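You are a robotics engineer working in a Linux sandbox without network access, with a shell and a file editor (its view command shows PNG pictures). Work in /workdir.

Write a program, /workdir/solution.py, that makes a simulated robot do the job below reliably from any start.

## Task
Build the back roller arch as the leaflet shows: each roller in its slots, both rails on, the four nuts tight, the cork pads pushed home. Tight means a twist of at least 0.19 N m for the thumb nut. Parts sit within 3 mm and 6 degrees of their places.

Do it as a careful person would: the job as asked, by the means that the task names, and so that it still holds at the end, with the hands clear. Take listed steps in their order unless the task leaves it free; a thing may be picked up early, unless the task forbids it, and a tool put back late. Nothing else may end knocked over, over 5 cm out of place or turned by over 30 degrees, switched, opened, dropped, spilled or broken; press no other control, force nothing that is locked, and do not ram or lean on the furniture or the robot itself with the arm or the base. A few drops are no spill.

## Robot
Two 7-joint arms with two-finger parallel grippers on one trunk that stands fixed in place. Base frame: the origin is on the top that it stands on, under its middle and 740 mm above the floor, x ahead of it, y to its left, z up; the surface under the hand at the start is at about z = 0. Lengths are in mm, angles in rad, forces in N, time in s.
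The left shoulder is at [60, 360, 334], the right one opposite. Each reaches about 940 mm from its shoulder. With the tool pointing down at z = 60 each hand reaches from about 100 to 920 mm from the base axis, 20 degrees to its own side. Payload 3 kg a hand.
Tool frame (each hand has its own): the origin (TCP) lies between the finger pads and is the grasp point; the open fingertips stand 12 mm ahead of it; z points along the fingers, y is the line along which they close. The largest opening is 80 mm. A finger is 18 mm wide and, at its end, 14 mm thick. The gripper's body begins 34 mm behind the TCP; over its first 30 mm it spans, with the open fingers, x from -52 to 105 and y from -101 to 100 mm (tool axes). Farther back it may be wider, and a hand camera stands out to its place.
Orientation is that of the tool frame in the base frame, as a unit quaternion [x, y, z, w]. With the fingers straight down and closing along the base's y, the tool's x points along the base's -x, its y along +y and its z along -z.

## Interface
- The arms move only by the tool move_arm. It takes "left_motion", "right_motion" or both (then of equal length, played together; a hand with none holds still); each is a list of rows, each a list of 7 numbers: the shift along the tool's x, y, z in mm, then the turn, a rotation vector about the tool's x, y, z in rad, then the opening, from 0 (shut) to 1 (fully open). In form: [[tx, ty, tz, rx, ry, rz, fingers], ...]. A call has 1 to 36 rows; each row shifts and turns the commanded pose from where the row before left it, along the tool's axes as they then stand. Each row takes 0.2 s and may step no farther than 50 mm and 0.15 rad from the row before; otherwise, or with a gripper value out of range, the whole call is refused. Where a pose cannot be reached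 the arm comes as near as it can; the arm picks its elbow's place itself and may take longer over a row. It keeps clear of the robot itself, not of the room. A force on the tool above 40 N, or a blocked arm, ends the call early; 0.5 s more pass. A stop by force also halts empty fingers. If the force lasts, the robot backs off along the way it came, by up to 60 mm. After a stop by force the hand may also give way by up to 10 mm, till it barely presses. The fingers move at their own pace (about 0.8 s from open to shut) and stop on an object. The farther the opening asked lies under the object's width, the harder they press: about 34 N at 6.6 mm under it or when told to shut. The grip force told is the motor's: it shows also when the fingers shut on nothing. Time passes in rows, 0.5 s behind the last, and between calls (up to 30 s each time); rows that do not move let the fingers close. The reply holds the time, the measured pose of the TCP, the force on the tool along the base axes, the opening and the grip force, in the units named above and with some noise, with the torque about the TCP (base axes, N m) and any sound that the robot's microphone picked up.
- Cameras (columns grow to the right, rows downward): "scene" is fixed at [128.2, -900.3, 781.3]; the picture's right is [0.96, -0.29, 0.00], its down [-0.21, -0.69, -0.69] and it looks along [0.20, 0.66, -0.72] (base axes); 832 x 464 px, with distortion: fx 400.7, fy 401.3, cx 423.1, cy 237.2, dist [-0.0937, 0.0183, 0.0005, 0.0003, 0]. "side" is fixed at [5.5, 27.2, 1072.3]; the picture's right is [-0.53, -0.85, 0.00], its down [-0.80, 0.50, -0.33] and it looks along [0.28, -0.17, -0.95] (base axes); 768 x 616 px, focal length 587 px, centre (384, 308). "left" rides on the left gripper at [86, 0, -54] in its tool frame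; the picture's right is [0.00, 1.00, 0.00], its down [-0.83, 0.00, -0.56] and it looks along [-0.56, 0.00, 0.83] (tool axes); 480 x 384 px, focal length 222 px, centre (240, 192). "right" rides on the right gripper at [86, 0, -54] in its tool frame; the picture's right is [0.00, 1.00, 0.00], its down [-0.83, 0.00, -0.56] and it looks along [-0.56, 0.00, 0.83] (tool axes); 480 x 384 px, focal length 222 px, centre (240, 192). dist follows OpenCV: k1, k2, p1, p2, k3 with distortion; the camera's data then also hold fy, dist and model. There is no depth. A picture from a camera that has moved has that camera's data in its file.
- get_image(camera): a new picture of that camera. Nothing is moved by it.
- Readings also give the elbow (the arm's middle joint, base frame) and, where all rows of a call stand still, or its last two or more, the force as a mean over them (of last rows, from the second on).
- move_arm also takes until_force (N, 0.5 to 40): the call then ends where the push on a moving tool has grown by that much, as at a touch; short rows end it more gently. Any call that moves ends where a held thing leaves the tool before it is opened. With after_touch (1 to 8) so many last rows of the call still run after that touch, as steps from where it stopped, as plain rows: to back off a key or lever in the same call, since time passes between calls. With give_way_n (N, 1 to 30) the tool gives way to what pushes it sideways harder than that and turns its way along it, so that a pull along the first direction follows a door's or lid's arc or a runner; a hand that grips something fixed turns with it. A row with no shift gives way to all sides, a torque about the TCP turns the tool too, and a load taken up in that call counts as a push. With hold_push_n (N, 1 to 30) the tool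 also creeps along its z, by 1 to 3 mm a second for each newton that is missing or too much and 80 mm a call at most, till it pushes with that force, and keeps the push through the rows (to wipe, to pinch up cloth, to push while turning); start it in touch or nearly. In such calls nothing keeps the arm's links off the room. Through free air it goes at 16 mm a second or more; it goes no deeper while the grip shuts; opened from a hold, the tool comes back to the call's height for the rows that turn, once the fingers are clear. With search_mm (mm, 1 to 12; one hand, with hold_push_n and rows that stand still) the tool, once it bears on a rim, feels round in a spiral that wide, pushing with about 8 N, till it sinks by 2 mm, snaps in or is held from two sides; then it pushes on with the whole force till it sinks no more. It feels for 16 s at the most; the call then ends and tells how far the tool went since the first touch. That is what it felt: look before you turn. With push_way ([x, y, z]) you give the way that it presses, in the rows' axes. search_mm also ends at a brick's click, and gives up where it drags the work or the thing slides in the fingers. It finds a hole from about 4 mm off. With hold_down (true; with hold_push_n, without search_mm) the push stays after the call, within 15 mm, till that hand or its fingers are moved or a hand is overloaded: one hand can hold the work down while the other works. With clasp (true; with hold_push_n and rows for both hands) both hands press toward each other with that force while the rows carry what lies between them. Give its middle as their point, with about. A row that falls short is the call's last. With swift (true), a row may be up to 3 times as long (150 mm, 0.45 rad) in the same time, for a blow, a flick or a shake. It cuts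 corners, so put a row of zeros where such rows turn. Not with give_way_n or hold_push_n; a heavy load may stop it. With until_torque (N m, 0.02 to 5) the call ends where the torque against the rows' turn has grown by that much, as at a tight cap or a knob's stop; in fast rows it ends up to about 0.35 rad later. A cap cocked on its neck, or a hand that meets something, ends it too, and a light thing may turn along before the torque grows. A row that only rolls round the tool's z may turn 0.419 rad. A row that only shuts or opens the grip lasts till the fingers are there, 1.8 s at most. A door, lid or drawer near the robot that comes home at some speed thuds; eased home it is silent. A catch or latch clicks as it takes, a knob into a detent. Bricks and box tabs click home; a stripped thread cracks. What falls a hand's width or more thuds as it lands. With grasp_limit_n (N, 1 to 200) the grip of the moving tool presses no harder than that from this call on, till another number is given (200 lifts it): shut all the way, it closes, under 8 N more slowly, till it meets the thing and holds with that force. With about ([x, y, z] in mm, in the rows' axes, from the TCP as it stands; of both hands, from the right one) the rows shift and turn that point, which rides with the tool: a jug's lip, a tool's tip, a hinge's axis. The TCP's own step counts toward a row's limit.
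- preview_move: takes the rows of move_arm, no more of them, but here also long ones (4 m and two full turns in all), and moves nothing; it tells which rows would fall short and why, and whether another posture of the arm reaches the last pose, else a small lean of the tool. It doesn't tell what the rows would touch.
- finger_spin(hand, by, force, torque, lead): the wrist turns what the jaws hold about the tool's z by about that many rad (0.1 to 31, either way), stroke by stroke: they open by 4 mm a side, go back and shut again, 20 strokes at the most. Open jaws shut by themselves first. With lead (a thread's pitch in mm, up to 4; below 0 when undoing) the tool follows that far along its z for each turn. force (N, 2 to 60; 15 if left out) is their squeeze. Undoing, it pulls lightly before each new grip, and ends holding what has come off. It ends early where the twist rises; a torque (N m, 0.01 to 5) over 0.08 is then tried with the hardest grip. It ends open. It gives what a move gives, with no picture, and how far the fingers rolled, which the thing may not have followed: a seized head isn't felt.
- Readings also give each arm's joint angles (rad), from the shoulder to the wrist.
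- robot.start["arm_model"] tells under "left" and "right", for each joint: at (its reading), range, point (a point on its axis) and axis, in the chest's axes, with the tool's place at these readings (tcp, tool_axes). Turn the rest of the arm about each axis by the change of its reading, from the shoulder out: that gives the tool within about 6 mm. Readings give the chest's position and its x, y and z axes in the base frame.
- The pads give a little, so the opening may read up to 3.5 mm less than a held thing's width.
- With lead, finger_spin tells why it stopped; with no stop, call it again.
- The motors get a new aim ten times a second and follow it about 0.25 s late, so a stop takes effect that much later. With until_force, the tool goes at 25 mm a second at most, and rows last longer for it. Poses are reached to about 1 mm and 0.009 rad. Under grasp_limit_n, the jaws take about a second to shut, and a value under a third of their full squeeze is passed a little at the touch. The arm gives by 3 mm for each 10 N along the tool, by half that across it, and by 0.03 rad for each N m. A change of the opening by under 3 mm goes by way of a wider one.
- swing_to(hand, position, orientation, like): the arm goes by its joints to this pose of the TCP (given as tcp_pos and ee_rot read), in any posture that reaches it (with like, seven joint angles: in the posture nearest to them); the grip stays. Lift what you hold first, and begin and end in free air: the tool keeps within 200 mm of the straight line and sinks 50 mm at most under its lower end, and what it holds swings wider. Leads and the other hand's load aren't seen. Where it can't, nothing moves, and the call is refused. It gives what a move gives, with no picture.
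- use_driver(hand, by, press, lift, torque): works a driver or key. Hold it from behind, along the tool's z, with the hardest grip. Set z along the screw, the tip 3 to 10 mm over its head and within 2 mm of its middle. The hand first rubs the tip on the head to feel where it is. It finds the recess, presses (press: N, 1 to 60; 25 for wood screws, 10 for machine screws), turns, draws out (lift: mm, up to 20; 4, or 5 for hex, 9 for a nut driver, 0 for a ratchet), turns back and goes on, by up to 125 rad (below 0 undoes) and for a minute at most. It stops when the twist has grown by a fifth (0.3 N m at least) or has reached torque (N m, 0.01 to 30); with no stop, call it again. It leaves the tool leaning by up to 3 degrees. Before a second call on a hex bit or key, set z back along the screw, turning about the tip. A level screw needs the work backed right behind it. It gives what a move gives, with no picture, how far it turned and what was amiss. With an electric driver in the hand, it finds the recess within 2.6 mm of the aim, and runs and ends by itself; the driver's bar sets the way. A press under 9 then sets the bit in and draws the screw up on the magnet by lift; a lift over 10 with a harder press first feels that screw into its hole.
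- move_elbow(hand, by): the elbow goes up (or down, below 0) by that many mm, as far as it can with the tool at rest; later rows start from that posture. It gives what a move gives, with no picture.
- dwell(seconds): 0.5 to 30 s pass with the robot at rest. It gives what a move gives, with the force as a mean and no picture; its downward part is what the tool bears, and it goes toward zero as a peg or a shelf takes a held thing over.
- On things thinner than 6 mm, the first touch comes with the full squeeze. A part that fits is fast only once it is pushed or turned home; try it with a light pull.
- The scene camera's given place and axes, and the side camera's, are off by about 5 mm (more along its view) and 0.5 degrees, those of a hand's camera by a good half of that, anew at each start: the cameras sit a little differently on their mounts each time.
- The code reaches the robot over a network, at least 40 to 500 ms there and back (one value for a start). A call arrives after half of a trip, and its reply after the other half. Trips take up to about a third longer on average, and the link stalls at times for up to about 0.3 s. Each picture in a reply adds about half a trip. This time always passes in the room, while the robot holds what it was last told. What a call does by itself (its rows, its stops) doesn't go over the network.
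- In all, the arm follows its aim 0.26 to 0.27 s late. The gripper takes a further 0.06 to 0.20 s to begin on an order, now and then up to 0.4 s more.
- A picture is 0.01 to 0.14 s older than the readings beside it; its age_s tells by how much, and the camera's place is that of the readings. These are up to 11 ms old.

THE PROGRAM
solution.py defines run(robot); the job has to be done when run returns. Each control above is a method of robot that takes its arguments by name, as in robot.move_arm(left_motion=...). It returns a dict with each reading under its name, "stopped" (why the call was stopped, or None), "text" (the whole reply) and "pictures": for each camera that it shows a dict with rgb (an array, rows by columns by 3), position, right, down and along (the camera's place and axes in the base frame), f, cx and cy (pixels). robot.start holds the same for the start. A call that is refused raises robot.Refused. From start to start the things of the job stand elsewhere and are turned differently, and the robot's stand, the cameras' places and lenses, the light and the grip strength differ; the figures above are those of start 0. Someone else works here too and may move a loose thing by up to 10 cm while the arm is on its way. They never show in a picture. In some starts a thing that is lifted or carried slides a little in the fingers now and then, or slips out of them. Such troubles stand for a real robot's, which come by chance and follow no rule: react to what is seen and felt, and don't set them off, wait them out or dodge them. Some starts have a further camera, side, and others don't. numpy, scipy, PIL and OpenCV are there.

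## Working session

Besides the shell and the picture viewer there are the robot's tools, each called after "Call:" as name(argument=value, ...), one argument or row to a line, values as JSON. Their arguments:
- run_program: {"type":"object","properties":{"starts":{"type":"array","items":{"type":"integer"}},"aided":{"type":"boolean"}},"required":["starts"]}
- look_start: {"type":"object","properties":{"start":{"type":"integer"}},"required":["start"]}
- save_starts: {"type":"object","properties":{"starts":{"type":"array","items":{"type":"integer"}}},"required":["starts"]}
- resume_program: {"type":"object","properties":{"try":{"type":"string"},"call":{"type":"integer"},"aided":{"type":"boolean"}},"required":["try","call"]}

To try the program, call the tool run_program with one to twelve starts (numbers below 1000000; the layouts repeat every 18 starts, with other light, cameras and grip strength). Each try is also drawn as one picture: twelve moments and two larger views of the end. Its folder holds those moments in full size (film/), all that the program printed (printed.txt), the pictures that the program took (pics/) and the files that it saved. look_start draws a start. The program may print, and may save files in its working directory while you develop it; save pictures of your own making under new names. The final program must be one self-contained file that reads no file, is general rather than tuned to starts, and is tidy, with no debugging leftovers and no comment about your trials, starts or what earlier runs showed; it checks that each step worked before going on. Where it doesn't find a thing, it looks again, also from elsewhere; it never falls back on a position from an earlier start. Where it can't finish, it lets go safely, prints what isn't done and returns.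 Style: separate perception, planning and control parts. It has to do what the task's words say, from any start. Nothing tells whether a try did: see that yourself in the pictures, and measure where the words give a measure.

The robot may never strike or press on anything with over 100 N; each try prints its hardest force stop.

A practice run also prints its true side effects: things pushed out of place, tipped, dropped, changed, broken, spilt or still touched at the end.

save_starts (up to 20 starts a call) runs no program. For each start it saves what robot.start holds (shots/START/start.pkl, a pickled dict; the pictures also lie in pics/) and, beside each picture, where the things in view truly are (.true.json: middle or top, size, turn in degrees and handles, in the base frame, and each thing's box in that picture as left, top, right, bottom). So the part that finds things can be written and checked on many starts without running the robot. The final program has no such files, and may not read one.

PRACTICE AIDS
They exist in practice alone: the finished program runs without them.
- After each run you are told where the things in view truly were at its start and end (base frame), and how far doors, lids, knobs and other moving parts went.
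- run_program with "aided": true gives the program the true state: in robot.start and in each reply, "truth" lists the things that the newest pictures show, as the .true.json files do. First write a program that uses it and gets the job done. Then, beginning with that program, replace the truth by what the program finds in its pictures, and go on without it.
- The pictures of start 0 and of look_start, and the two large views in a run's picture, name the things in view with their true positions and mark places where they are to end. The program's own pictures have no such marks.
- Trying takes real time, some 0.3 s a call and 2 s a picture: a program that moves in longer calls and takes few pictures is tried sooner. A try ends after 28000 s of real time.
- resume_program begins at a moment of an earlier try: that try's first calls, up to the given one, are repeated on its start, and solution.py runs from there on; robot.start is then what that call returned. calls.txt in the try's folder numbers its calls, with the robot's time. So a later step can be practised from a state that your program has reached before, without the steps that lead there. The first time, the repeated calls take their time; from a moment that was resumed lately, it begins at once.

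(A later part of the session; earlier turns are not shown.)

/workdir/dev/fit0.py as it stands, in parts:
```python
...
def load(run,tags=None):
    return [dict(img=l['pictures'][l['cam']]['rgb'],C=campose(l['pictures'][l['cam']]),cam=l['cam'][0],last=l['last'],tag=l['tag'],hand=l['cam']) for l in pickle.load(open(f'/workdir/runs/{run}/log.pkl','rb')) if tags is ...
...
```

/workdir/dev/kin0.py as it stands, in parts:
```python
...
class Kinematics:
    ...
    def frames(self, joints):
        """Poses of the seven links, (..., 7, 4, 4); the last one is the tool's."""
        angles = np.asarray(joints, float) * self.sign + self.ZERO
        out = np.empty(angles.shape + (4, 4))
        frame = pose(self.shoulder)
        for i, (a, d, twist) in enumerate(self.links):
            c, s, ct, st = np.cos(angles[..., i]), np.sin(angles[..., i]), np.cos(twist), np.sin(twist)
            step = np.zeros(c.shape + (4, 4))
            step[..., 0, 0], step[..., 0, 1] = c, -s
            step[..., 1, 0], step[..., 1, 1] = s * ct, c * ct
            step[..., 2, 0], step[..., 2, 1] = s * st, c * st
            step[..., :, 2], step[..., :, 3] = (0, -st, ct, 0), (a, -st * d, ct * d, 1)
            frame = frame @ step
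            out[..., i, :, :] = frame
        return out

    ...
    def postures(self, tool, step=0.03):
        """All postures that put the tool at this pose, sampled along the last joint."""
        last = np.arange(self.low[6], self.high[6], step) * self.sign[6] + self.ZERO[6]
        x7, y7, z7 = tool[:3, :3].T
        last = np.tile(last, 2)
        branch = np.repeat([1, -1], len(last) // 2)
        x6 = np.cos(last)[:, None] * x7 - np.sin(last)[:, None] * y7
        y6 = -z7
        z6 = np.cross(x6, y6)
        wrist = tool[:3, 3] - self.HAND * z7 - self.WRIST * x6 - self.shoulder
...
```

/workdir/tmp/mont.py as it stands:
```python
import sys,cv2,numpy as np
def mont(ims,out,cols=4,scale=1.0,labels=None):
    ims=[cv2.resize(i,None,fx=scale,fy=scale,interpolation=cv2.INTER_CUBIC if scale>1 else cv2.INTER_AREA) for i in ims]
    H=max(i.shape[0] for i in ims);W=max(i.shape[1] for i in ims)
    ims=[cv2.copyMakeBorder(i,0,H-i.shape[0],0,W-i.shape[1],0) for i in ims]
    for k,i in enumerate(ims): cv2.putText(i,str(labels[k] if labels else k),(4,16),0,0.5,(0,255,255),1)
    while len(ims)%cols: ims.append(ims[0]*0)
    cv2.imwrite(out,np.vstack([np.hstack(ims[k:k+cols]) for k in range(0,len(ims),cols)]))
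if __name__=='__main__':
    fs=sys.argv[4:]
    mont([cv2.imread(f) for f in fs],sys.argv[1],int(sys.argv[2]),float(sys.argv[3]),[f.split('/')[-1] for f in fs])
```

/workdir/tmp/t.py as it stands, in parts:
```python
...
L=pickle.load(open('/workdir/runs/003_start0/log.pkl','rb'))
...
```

View /workdir/tmp/m.png

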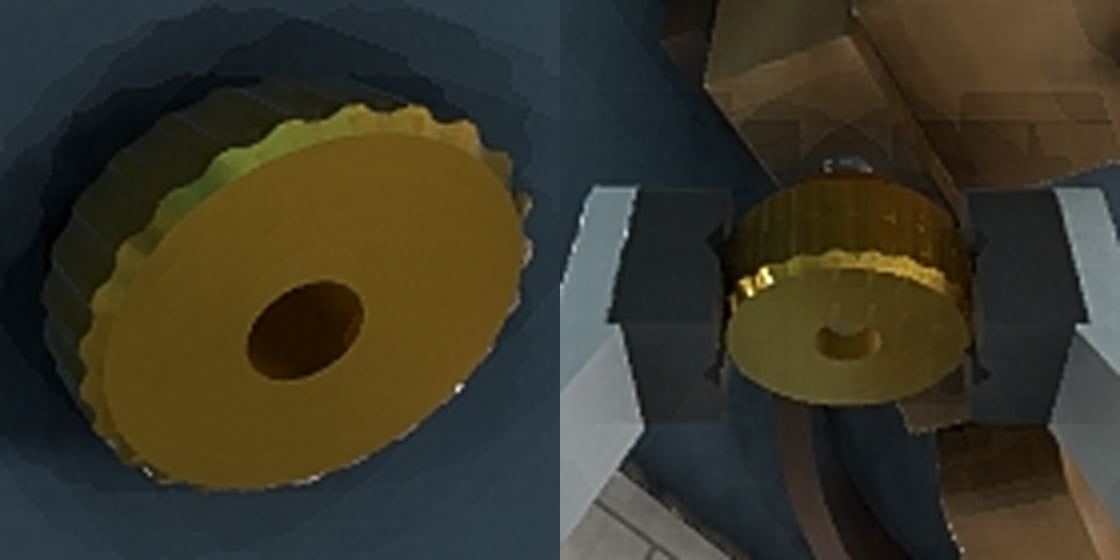

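```bash
cd /workdir && cat > src/00_head.py <<'E'
"""Builds the back roller arch as its leaflet shows: rollers, rails, thumb nuts, cork pads.

The parts of this file, each using only those before it:
  Geometry    poses and shapes
  Models      the things of the job and the robot's own body
  Perception  finds and measures the things in the hand cameras' pictures
  Planning    chooses grips, postures, paths and viewpoints
  Control     drives the arms and the grippers
  The job     runs the steps in order and checks each of them

Lengths are in mm. Angles are in degrees, except for joint angles and rotation vectors.
"""
import heapq
import itertools
from collections import namedtuple
from functools import cached_property, lru_cache

import cv2
import numpy as np
from scipy import ndimage
from scipy.spatial import ConvexHull, cKDTree
from scipy.spatial.transform import Rotation

E
cat > src/10_geometry.py <<'E'

# ======================================================================================
# Geometry
# ======================================================================================

def unit(v):
    v = np.asarray(v, float)
    return v / np.maximum(np.linalg.norm(v, axis=-1, keepdims=True), 1e-12)


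def length(v):
    return np.linalg.norm(v, axis=-1)


def dot(a, b):
    return np.sum(a * b, axis=-1)


def pose(position=(0, 0, 0), rotation=np.eye(3)):
    out = np.eye(4)
    out[:3, 3], out[:3, :3] = position, rotation
    return out


def shift(x=0.0, y=0.0, z=0.0):
    return pose((x, y, z))


def turn(x=0.0, y=0.0, z=0.0):
    return pose(rotation=Rotation.from_rotvec((x, y, z), degrees=True).as_matrix())


def inverse(place):
    return pose(-place[:3, :3].T @ place[:3, 3], place[:3, :3].T)


def apply(place, points):
    return np.asarray(points, float) @ place[:3, :3].T + place[:3, 3]


def rotation_between(a, b):
    """The rotation vector, in the axes of pose a, that turns it into pose b."""
    return Rotation.from_matrix(a[:3, :3].T @ b[:3, :3]).as_rotvec()


def difference(a, b):
    """The distance and the angle between two poses."""
    return length(b[:3, 3] - a[:3, 3]), np.degrees(length(rotation_between(a, b)))


def between(a, b, share):
    rotation = Rotation.from_rotvec(share * rotation_between(a, b)).as_matrix()
    return pose(a[:3, 3] + share * (b[:3, 3] - a[:3, 3]), a[:3, :3] @ rotation)


def angle(u, v):
    return np.degrees(np.arccos(np.clip(dot(unit(u), unit(v)), -1, 1)))


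def thinned(points, spacing):
    """Indices of the first point in each cell of a grid."""
    cells = np.floor(points / spacing).astype(np.int64) + 2 ** 15
    return np.sort(np.unique(cells @ (2 ** 16) ** np.arange(points.shape[1]), return_index=True)[1])


def box(xs, ys, zs):
    return np.array(list(itertools.product(xs, ys, zs)), float)


def prism(outline, ys):
    """An outline in x and z, drawn out along y."""
    return np.array([(x, y, z) for x, z in outline for y in ys], float)


def lathe(profile, sides=24):
    """A profile of (z, radius), turned about the z axis."""
    angles = np.arange(sides) * 2 * np.pi / sides
    return np.array([(r * np.cos(a), r * np.sin(a), z) for z, r in profile for a in angles])


def mirrored(pieces, axis):
    return pieces + [piece * np.where(np.arange(3) == axis, -1, 1) for piece in pieces]


UP = np.array([0.0, 0.0, 1.0])
DOWN = turn(y=180)
Edges = namedtuple('Edges', 'points tangents normals_a normals_b')
Skin = namedtuple('Skin', 'points normals')


class Shape:
    """A rigid shape: the union of convex pieces, each given by its corners."""

    def __init__(self, pieces, spacing=3.0):
        self.pieces, self.spacing = pieces, spacing
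        self.hulls = [ConvexHull(piece) for piece in pieces]
        self.planes = [np.unique(hull.equations.round(5), axis=0) for hull in self.hulls]
        self.corners = np.vstack(pieces)
        self.centres = np.array([(piece.min(0) + piece.max(0)) / 2 for piece in pieces])
        self.radii = np.array([length(p - c).max() for p, c in zip(pieces, self.centres)])

    def gaps(self, points):
        """How far at least each point lies outside the shape; negative inside."""
        return np.min([(planes[:, :3] @ points.T + planes[:, 3:]).max(0) for planes in self.planes], axis=0)

    def hides(self, points, eye, grown=-0.1):
        """Which points the shape hides from the eye."""
        hidden = np.zeros(len(points), bool)
        rays = eye - points
        offsets = eye - self.centres
        along = np.clip(unit(rays) @ offsets.T, 0, length(rays)[:, None])
        near = dot(offsets, offsets) + along * (along - 2 * unit(rays) @ offsets.T) < (self.radii + grown) ** 2
        for piece in np.flatnonzero(near.any(0)):
            planes, some = self.planes[piece], np.flatnonzero(near[:, piece] & ~hidden)
            heights = points[some] @ planes[:, :3].T + planes[:, 3] - grown
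            slopes = rays[some] @ planes[:, :3].T + 1e-9
            crossings = -heights / slopes
            hidden[some] = (np.where(slopes < 0, crossings, 0).max(1, initial=0)
                            < np.where(slopes > 0, crossings, 1).min(1, initial=1))
        return hidden

    def _exposed(self, points, normals):
        """Which surface points aren't buried in another piece."""
        return self.gaps(points + 0.1 * normals) > 0

    @cached_property
    def edges(self):
        """Points along all edges, with the normals of the two faces that meet there."""
        rows = []
        for hull in self.hulls:
            normals = hull.equations[:, :3]
            for face, corner in zip(*np.nonzero(hull.neighbors > np.arange(len(normals))[:, None])):
                other = hull.neighbors[face, corner]
                if normals[face] @ normals[other] < 0.99999:
                    a, b = hull.points[np.delete(hull.simplices[face], corner)]
                    count, tangent = max(1, round(length(b - a) / self.spacing)), unit(b - a)
                    rows += [(a + (b - a) * (i + 0.5) / count, tangent, normals[face], normals[other])
                             for i in range(count)]
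        points, tangents, normals_a, normals_b = np.array(rows).transpose(1, 0, 2)
        keep = self._exposed(points, normals_a - 0.01 * normals_b) & self._exposed(points, normals_b - 0.01 * normals_a)
        return Edges(points[keep], tangents[keep], normals_a[keep], normals_b[keep])

    @cached_property
    def skin(self):
        """Evenly spread points of the surface, with their normals."""
        random, points, normals = np.random.default_rng(0), [], []
        for hull in self.hulls:
            corners = hull.points[hull.simplices]
            areas = length(np.cross(corners[:, 1] - corners[:, 0], corners[:, 2] - corners[:, 0]))
            faces = random.choice(len(areas), int(2 * areas.sum() / self.spacing ** 2) + 1, p=areas / areas.sum())
            points.append(np.einsum('nc,ncx->nx', random.dirichlet(np.ones(3), len(faces)), corners[faces]))
            normals.append(hull.equations[faces, :3])
        points, normals = np.vstack(points), np.vstack(normals)
        keep = np.flatnonzero(self._exposed(points, normals))
        keep = keep[thinned(points[keep], self.spacing)]
        return Skin(points[keep], normals[keep])

    @cached_property
    def cloud(self):
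        """Points that stand for the shape as an obstacle."""
        return np.vstack([self.edges.points[thinned(self.edges.points, 2)], self.skin.points])

E
cat > src/20_parts.py <<'E'

# ======================================================================================
# Models: the things of the job
# ======================================================================================

class Kind(Shape):
    """One sort of thing. Its x runs along its length; rests are the ways in which it can lie."""

    def __init__(self, name, colour, pieces, rests=(np.eye(4),), spin_axis=None, spacing=3.0):
        super().__init__(pieces, spacing)
        self.name, self.colour, self.rests, self.spin_axis = name, colour, rests, spin_axis
        self.middle = (self.corners.min(0) + self.corners.max(0)) / 2
        self.radius = length(self.corners - self.middle).max()


class Body:
    """A thing where it is believed to be."""

    def __init__(self, kind, place):
        self.kind, self.pose = kind, place

    @property
    def middle(self):
        return apply(self.pose, self.kind.middle)

    @property
    def cloud(self):
        return apply(self.pose, self.kind.cloud)

    def gaps(self, points):
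        return self.kind.gaps(apply(inverse(self.pose), points))

    def hides(self, points, eye, grown=-0.1):
        local = inverse(self.pose)
        return self.kind.hides(apply(local, points), apply(local, eye), grown)


SLOT_PITCH, ARCH_END, PLATE_END_TOP, BAR_TOP, STUD_TOP = 40, 145, 30, 26, 50
STUD_X, STUD_Y, PEG_X, RAIL_THICKNESS, NUT_HEIGHT = 166, 66, 167, 7, 15


def arch(x):
    """How high the arch rises over its flat ends."""
    return 45 * max(0.0, 1 - (x / ARCH_END) ** 2)


def frame_pieces():
    def top(x):
        return PLATE_END_TOP - 0.3 + arch(x)

    plate, foot, slot = (57, 75), 2.3, 4.4
    quarter = [box((ARCH_END, 185), plate, (foot, top(185))),
               lathe([(29, 3), (STUD_TOP - 1.5, 3), (STUD_TOP, 2)], 16) + (STUD_X, STUD_Y, 0),
               lathe([(25, 3.5), (36, 3.5), (37, 2.5)], 16) + (PEG_X, 26, 0)]
    for a, b in ((k * SLOT_PITCH + slot, (k + 1) * SLOT_PITCH - slot) for k in range(4)):
        outline = [(a, foot), (a, top(a) - 3), (a + 1.7, top(a + 1.7))]
        if b < ARCH_END:
            outline += [((a + b) / 2, top((a + b) / 2)), (b - 1.7, top(b - 1.7)), (b, top(b) - 3), (b, foot)]
        else:
            outline += [(ARCH_END, top(ARCH_END)), (ARCH_END, foot)]
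        quarter.append(prism(outline, plate))
    slots = [box((x - slot, x + slot), plate, (foot, top(x) - 10.7)) for x in SLOT_PITCH * np.arange(-3, 4)]
    bar = box((148, 184.6), (-57, 57), (4.3, BAR_TOP))
    return mirrored(mirrored(quarter, 0) + slots, 1) + mirrored([bar], 0)


def rail_pieces():
    xs = np.linspace(0, ARCH_END, 11)
    half = [prism([(x, arch(x) + z) for x in pair for z in (0, RAIL_THICKNESS + 0.2)], (-9, 9))
            for pair in zip(xs, xs[1:])]
    end = box((ARCH_END, 185), (-9, 9), (0, RAIL_THICKNESS))
    return mirrored(half + [end, hole(RAIL_THICKNESS) + (STUD_X, 0, 0)], 0)


def hole(z):
    """A disc that barely stands out of a face and so gives the rim of a screw hole as an edge."""
    return lathe([(z - 1, 3.3), (z + 0.05, 3.3)], 16)


def roller_pieces(drum_profiles):
    profiles = drum_profiles + [[(50, 4), (73, 4), (74, 3)], [(-1, 7), (20, 7)]]
    return mirrored([lathe(profile)[:, [2, 0, 1]] for profile in profiles], 0)


def pad_pieces():
    angles = np.linspace(0, np.pi, 13)
    across, high = np.sign(np.cos(angles)) * np.abs(np.cos(angles)) ** 0.6, np.abs(np.sin(angles)) ** 0.6
    corners = []
    for x, half_width, top in ((29, 17.1, 28.3), (40, 15.5, 27.7), (44, 12.8, 25.2), (45.8, 10.4, 21)):
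        section = list(zip(half_width * across, 14.4 + (top - 14.4) * high)) + [(half_width, 0), (-half_width, 0)]
        corners += [(side * x, y, z) for y, z in section for side in (1, -1)]
    return [np.array(corners)]


def rack_pieces(slots):
    middles = (np.arange(slots) - (slots - 1) / 2) * 56
    cuts = [middles[0] - 20, *(middles[:, None] + (-5.5, 5.5)).ravel(), middles[-1] + 20]
    bar = [box(cuts[i:i + 2], (57, 75), (0, 20 if i % 2 else 30)) for i in range(len(cuts) - 1)]
    return mirrored(bar, 1) + [box((-14, 14), (-57, 57), (0, 5))]


def roller_kind(name, colour, drum_profiles):
    return Kind(name, colour, roller_pieces(drum_profiles), (shift(z=18), shift(z=24)), spin_axis=0)


FRAME = Kind('frame', 'wood', frame_pieces())
RIDGED = roller_kind('ridged roller', 'wood', [[(x - 4.21, 14.8), (x - 0.7, 18), (x + 0.7, 18), (x + 4.21, 14.8)]
                                               for x in 35 + 8.42 * np.arange(-2, 3)])
BALL = roller_kind('ball roller', 'teal', [[(35 + 22.9 * np.cos(a), 18.1 * np.sin(a))
                                            for a in np.linspace(0.2, np.pi - 0.2, 14)]])
SMOOTH = roller_kind('smooth roller', 'walnut', [[(14, 16), (16, 18.1), (54, 18.1), (56, 16)]])
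ROLLERS = (RIDGED, BALL, SMOOTH)
RAIL = Kind('rail', 'walnut', rail_pieces(), (np.eye(4), shift(y=26, z=9) @ turn(x=90)))
NUT = Kind('thumb nut', 'brass', [lathe([(5.5, 12.9), (13.5, 12.9), (NUT_HEIGHT, 12)], 32),
                                  lathe([(0, 7), (6, 7)], 16), hole(NUT_HEIGHT)],
           (np.eye(4), shift(z=NUT_HEIGHT) @ turn(x=180)), spin_axis=2)
PAD = Kind('cork pad', 'wood', pad_pieces(), (np.eye(4), shift(y=14, z=17) @ turn(x=90)))
RACKS = (Kind('long rack', 'wood', rack_pieces(4)), Kind('short rack', 'wood', rack_pieces(3)))
LEAFLET = Kind('leaflet', 'paper', [apply(shift(z=5) @ turn(y=30), box((0, 2), (-210, 210), (0, 294)))], spacing=5.0)

E
cat > src/30_robot.py <<'E'

# ======================================================================================
# Models: the robot
# ======================================================================================

SIDES = ('left', 'right')
FINGERTIP, WIDEST = 12.3, 80.0
CAMERA_MOUNT = pose((86, 0, -53.7), [[0, -0.8274, -0.5616], [1, 0, 0], [0, -0.5616, 0.8274]])
POLE = np.array([(0, 0, 15, 52), (0, 0, 60, 45), (35, 0, 90, 32), (65, 0, 90, 28), (-50, 0, 90, 35)]
                + [(0, 0, z, 28) for z in range(120, 1100, 30)], float)


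@lru_cache(maxsize=None)
def hand_shape(opening):
    """The gripper in the tool frame: two fingers, palm, camera bracket, camera and wrist."""
    inner = opening / 2
    finger = np.vstack([box((-9, 9), (inner, inner + 14), (FINGERTIP,)),
                        box((-10.5, 10.5), (inner, inner + 28), (-24, -34))])
    palm = np.vstack([box((-18, 18), (-98, 98), (-34,)), box((-23, 23), (-101, 101), (-40,)),
                      box((-32, 32), (-40, 40), (-75, -120)), box((-25, 25), (-103, 103), (-120,))])
    return Shape(mirrored([finger], 1) + [palm, box((-52, 0), (-20, 20), (-42, -95)),
                                          box((0, 105), (-22, 22), (-36, -95))])


class Arm:
    """Kinematics and bulk of one arm, in the joint angles that the robot reads."""
    UPPER, OFFSET, FORE, WRIST, HAND = 316.0, 82.5, 384.0, 88.0, 207.0
    ZERO = np.array([0, 0, 0, 0, 0, np.pi, np.pi])
    LINKS = [(0, 0, 0), (0, 0, -90), (0, UPPER, 90), (OFFSET, 0, 90), (-OFFSET, FORE, -90), (0, 0, 90),
             (WRIST, HAND, 90)]
    # Balls (x, y, z, radius) that fill the base, from the shoulder, and each link, in its own frame.
    BASE = [(0, 0, -320, 76), (-60, 40, -320, 58), (-60, -40, -320, 58), (0, 0, -270, 70), (0, 0, -215, 62),
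            (0, 0, -170, 60)]
    BALLS = [[(0, -75, 0, 58), (0, -30, 0, 60), (0, -25, -70, 55), (0, 0, -120, 60)],
             [(0, 0, 30, 58), (0, 0, 75, 58), (0, -70, 25, 55), (0, -120, 0, 58), (0, -170, 0, 58)],
             [(0, 0, -100, 58), (20, 10, -55, 55), (80, 60, 0, 54), (80, 20, 0, 54)],
             [(0, 0, 20, 54), (0, 0, 60, 54), (-65, 55, 10, 55), (-82, 100, 0, 56)],
             [(0, 0, -240, 55), (0, 15, -200, 50), (0, 55, -160, 38), (0, 78, -115, 32), (0, 85, -70, 34),
              (0, 80, 0, 50), (0, 35, 0, 50)],
             [(0, 0, 5, 50), (45, 10, 0, 46), (88, 35, 0, 48), (88, -10, 0, 48)],
             [(0, 0, -175, 46), (0, 0, -135, 46)]]
    HAND_BALLS = [(0, y, z, 32) for y in (-75, -25, 25, 75) for z in (-55, -95)] + [
        (45, 0, -70, 25), (86, 0, -60, 28), (0, 25, -10, 25), (0, -25, -10, 25)]

    def __init__(self, model, chest):
        self.shoulder = np.round(chest) + model['point'][0]
        self.low, self.high = np.array(model['range'], float).T
        mirror = np.sign(model['axis'][0][2])
        self.sign = np.array([mirror, 1, mirror, -1, mirror, -1, mirror])
        self.base = np.array(self.BASE, float) + (*self.shoulder, 0)
        balls = self.BALLS + [self.HAND_BALLS]
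        self.part_of_ball = np.repeat(np.arange(8), [len(some) for some in balls])
        self.local_balls = np.vstack(balls).astype(float)

    def frames(self, joints):
        """Poses of the seven links, (..., 7, 4, 4); the last one is the tool's."""
        angles = np.asarray(joints, float) * self.sign + self.ZERO
        out = np.empty(angles.shape + (4, 4))
        frame = pose(self.shoulder)
        for i, (a, d, twist) in enumerate(self.LINKS):
            c, s = np.cos(angles[..., i]), np.sin(angles[..., i])
            ct, st = np.cos(np.radians(twist)), np.sin(np.radians(twist))
            step = np.zeros(c.shape + (4, 4))
            step[..., 0, 0], step[..., 0, 1] = c, -s
            step[..., 1, 0], step[..., 1, 1] = s * ct, c * ct
            step[..., 2, 0], step[..., 2, 1] = s * st, c * st
            step[..., :, 2], step[..., :, 3] = (0, -st, ct, 0), (a, -st * d, ct * d, 1)
            frame = frame @ step
            out[..., i, :, :] = frame
        return out

    def tool(self, joints):
        return self.frames(joints)[..., 6, :, :]

    def balls(self, joints):
        """The balls of the moving links and of the hand in the base frame, (..., count, 4)."""
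        frames = self.frames(joints)[..., np.minimum(self.part_of_ball, 6), :, :]
        out = np.einsum('...nij,nj->...ni', frames[..., :3], self.local_balls[:, :3]) + frames[..., 3]
        out[..., 3] = self.local_balls[:, 3]
        return out

    def postures(self, tool, step=0.03):
        """All postures that put the tool at this pose, sampled along the last joint."""
        last = np.tile(np.arange(self.low[6], self.high[6], step) * self.sign[6] + self.ZERO[6], 2)
        branch = np.repeat([1, -1], len(last) // 2)
        x7, y7, z7 = tool[:3, :3].T
        x6, y6 = np.cos(last)[:, None] * x7 - np.sin(last)[:, None] * y7, -z7
        wrist = tool[:3, 3] - self.HAND * z7 - self.WRIST * x6 - self.shoulder
        span, out = length(wrist), unit(wrist)
        upper, fore = np.hypot(self.UPPER, self.OFFSET), np.hypot(self.FORE, self.OFFSET)
        upper_skew, fore_skew = np.arctan2(self.OFFSET, self.UPPER), np.arctan2(self.OFFSET, self.FORE)
        with np.errstate(invalid='ignore'):
            at_elbow = np.arccos((upper ** 2 + fore ** 2 - span ** 2) / (2 * upper * fore))
            at_wrist = np.arccos((fore ** 2 + span ** 2 - upper ** 2) / (2 * fore * span)) + fore_skew
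            a, b = dot(out, x6), dot(out, y6)
            q6 = np.arctan2(a, b) + branch * np.arccos(np.cos(at_wrist) / np.hypot(a, b))
        q4 = at_elbow - np.pi - upper_skew - fore_skew
        z5 = np.sin(q6)[:, None] * x6 + np.cos(q6)[:, None] * y6
        x5 = np.cos(q6)[:, None] * x6 - np.sin(q6)[:, None] * y6
        x4 = -unit(out - dot(out, z5)[:, None] * z5)
        q5 = np.arctan2(-dot(x5, np.cross(x4, z5)), dot(x5, x4))
        z3 = np.sin(q4)[:, None] * x4 + np.cos(q4)[:, None] * z5
        x3 = np.cos(q4)[:, None] * x4 - np.sin(q4)[:, None] * z5
        found = []
        for lean in (1, -1):
            q1 = np.arctan2(lean * z3[:, 1], lean * z3[:, 0])
            q2 = lean * np.arccos(np.clip(z3[:, 2], -1, 1))
            z2 = np.stack([-np.sin(q1), np.cos(q1), 0 * q1], axis=1)
            q3 = np.arctan2(dot(x3, z2), dot(x3, np.cross(z2, z3)))
            found.append(np.stack([q1, q2, q3, q4, q5, q6 % (2 * np.pi), last], axis=1))
        joints = (np.vstack(found) - self.ZERO) * self.sign
        return joints[np.all((joints >= self.low) & (joints <= self.high), axis=1)]

E
cat > dev/lib.py <<'E'
import glob,sys,pickle,time,json
sys.path.insert(0,'/workdir/tmp')
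from mont import mont
for _f in sorted(glob.glob('/workdir/src/*.py')): exec(compile(open(_f).read(),_f,'exec'))
np.set_printoptions(precision=2,suppress=True,linewidth=170)
VERBOSE=[False]
def note(*a):
    if VERBOSE[0]: print(*a)
E
cat > dev/t7.py <<'E'
from lib import *
for k in (FRAME,*ROLLERS,RAIL,NUT,PAD,*RACKS,LEAFLET):
    t=time.time();print(k.name,len(k.edges.points),len(k.skin.points),len(k.cloud),round(time.time()-t,2))
ims=[]
def draw(p,d,last,sc=2):
    im=cv2.resize(p['rgb'][...,::-1],None,fx=sc,fy=sc,interpolation=cv2.INTER_CUBIC)
    C=pose(p['position'],np.stack([p['right'],p['down'],p['along']],1))
    def pj(P):
        q=apply(inverse(C),P)
        return None if q[:,2].min()<15 else ((q[:,:2]/q[:,2:]*p['f']+(p['cx'],p['cy']))*sc).astype(np.int32)
    B=[POLE]
    for h in SIDES:
        A=Arm(d['arm_model'][h],d['chest position']);q=last[h+'_joint angles'];B+=[A.base,A.balls(q)[A.part_of_ball<7]]
        for pc in hand_shape(round(last[h+'_finger_gap'])).pieces:
            u=pj(apply(A.tool(q),pc))
            if u is not None: cv2.polylines(im,[cv2.convexHull(u)],True,(0,200,0),1)
    for b in np.vstack(B):
        z=unit(b[:3]-C[:3,3]);x=unit(np.cross(z,[.1,.2,1]));y=np.cross(z,x);a=np.linspace(0,6.28,24)[:,None];D=length(b[:3]-C[:3,3])
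        if D<b[3]+5: continue
        u=pj(b[:3]+b[3]/np.sqrt(1-(b[3]/D)**2)*(np.cos(a)*x+np.sin(a)*y))
        if u is not None: cv2.polylines(im,[u],True,(0,0,255),1)
    return im
if __name__=='__main__':
  d=pickle.load(open('/workdir/shots/0/start.pkl','rb'));L=pickle.load(open('/workdir/runs/006_start0/log.pkl','rb'))
  ims=[draw(L[i]['pictures'][L[i]['cam']],d,L[i]['last'],1.7) for i in(2,3,12)]
  d=pickle.load(open('/workdir/shots/0/start.pkl','rb'));ims.append(draw(d['pictures']['side'],d,d,1.06))
  mont(ims,'/workdir/tmp/m.png',2)
E
cd dev && OMP_NUM_THREADS=1 python3 t7.py
```

```text
frame 3024 17609 20177 0.16
ridged roller 2928 1890 4014 0.06
ball roller 2112 1404 3144 0.05
smooth roller 1680 1894 3230 0.02
rail 828 2322 3128 0.02
thumb nut 288 264 500 0.01
cork pad 863 1284 1988 0.01
long rack 1022 6573 7591 0.02
short rack 820 5071 5887 0.01
leaflet 576 7780 8264 0.01
```

View /workdir/tmp/m.png

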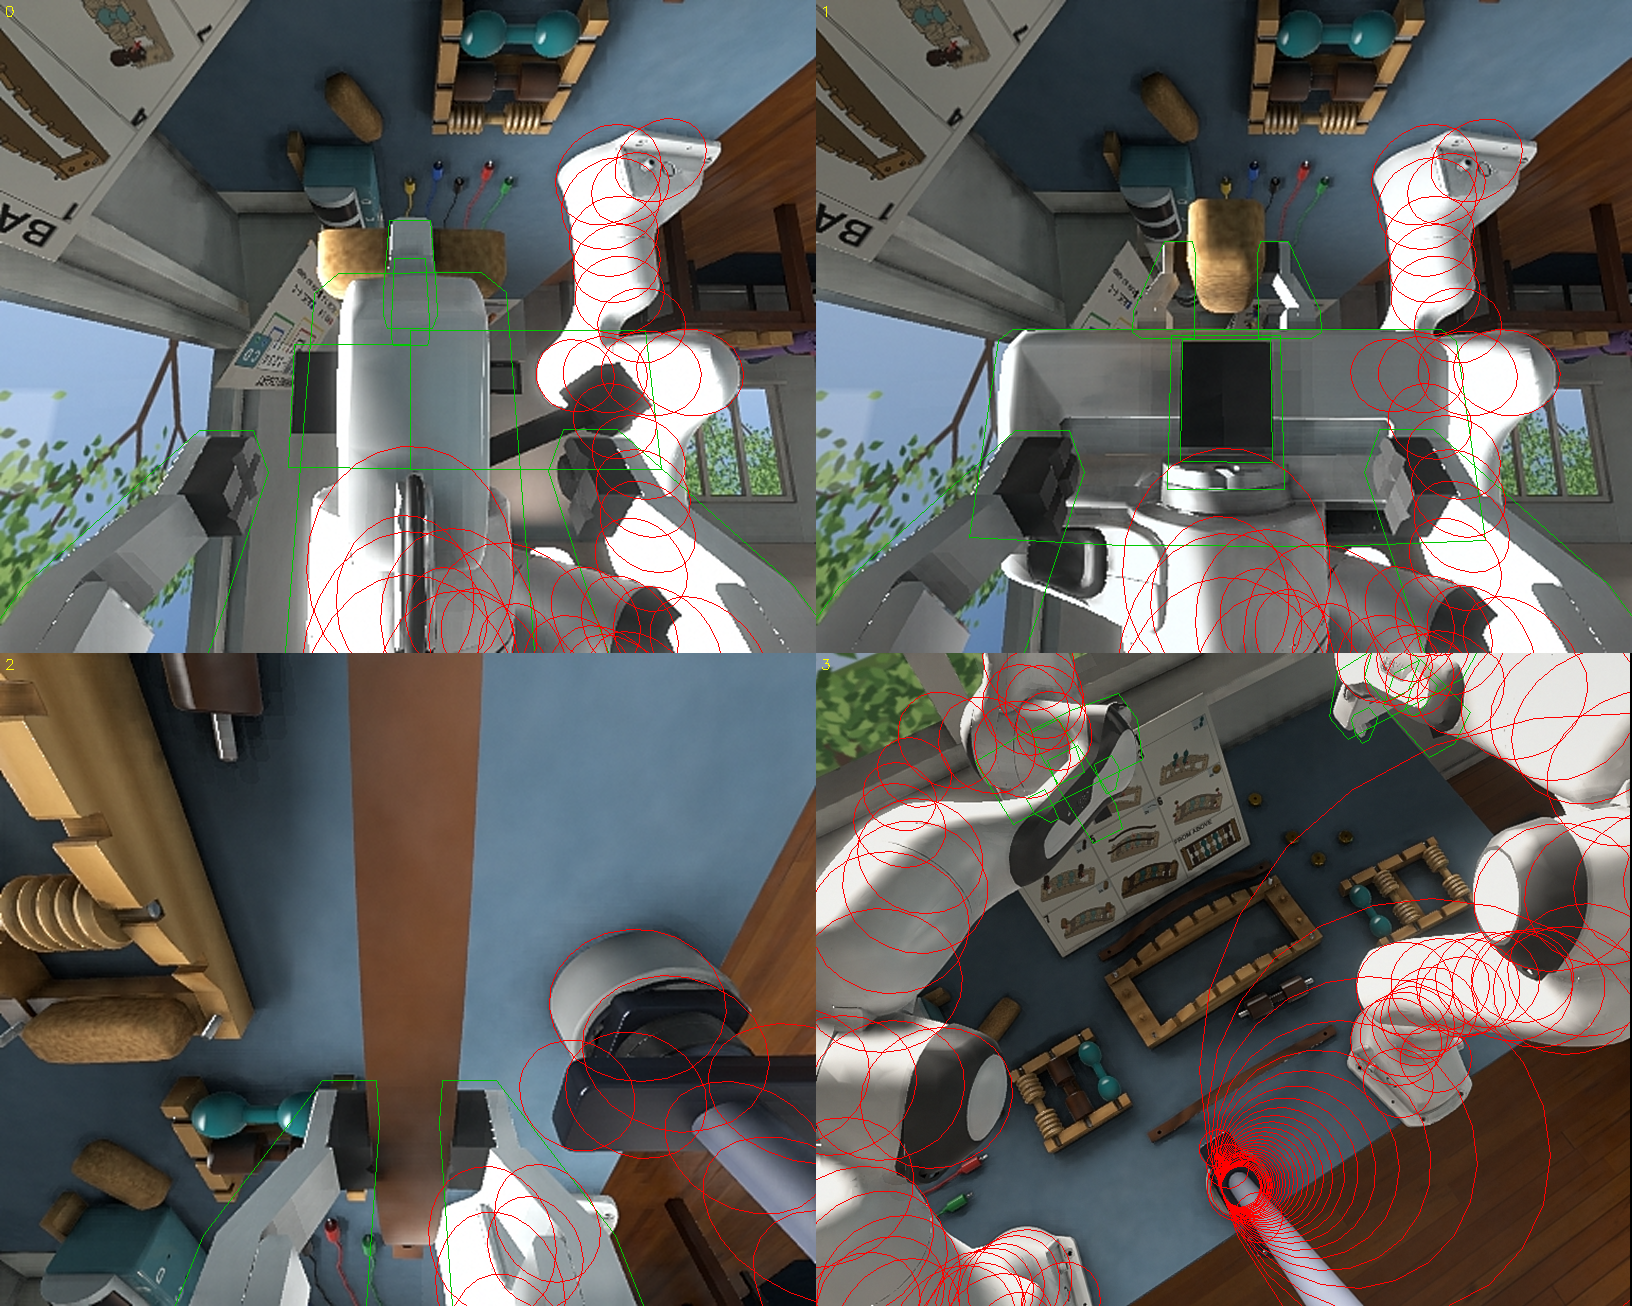

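```bash
cd /workdir && python3 - <<'E'
import re
s=open('src/30_robot.py').read()
s=s.replace("""        self.local_balls = np.vstack(balls).astype(float)
""","""        self.local_balls = np.vstack(balls).astype(float)
        for link in range(7):
            self.local_balls[self.part_of_ball == link, 1 + link % 2] *= mirror
""")
s=s.replace("[(0, 0, -175, 46), (0, 0, -135, 46)]]","[(0, 0, -175, 46), (0, 0, -135, 46), (0, 60, -125, 30)]]")
s=s.replace("(-60, 40, -320, 58), (-60, -40, -320, 58)","(-40, 35, -320, 58), (-40, -35, -320, 58), (-90, 45, -320, 60), (-90, -45, -320, 60)")
open('src/30_robot.py','w').write(s)
E
cd dev && cat > t8.py <<'E'
from t7 import *
d=pickle.load(open('/workdir/shots/6/start.pkl','rb'));p=d['pictures']['scene']
for uv in((155,208),(100,115),(35,2)):
    x=cv2.undistortPoints(np.array([[uv]],float),np.array([[p['f'],0,p['cx']],[0,p['fy'],p['cy']],[0,0,1]]),np.array(p['dist']))[0,0]
    r=p['right']*x[0]+p['down']*x[1]+p['along'];print(p['position']-r*p['position'][1]/r[1])
print([Arm(d['arm_model'][h],d['chest position']).sign for h in SIDES])
L=pickle.load(open('/workdir/runs/006_start0/log.pkl','rb'));d0=pickle.load(open('/workdir/shots/0/start.pkl','rb'))
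ims=[draw(L[i]['pictures'][L[i]['cam']],d0,L[i]['last'],1.2) for i in(3,17)]
for i in(1,12):
    d=pickle.load(open(f'/workdir/shots/{i}/start.pkl','rb'));ims.append(draw(d['pictures']['scene'],d,d,1)[:,:600])
mont(ims,'/workdir/tmp/m.png',2)
E
OMP_NUM_THREADS=1 python3 t8.py
```

```text
frame 3024 17609 20177 0.19
ridged roller 2928 1890 4014 0.06
ball roller 2112 1404 3144 0.06
smooth roller 1680 1894 3230 0.02
rail 828 2322 3128 0.02
thumb nut 288 264 500 0.01
cork pad 863 1284 1988 0.01
long rack 1022 6573 7591 0.02
short rack 820 5071 5887 0.01
leaflet 576 7780 8264 0.01
[  0.13   0.   125.83]
[-38.08   0.   337.81]
[-74.1    0.   536.39]
[array([-1.,  1., -1., -1., -1., -1., -1.]), array([ 1.,  1.,  1., -1.,  1., -1.,  1.])]
```

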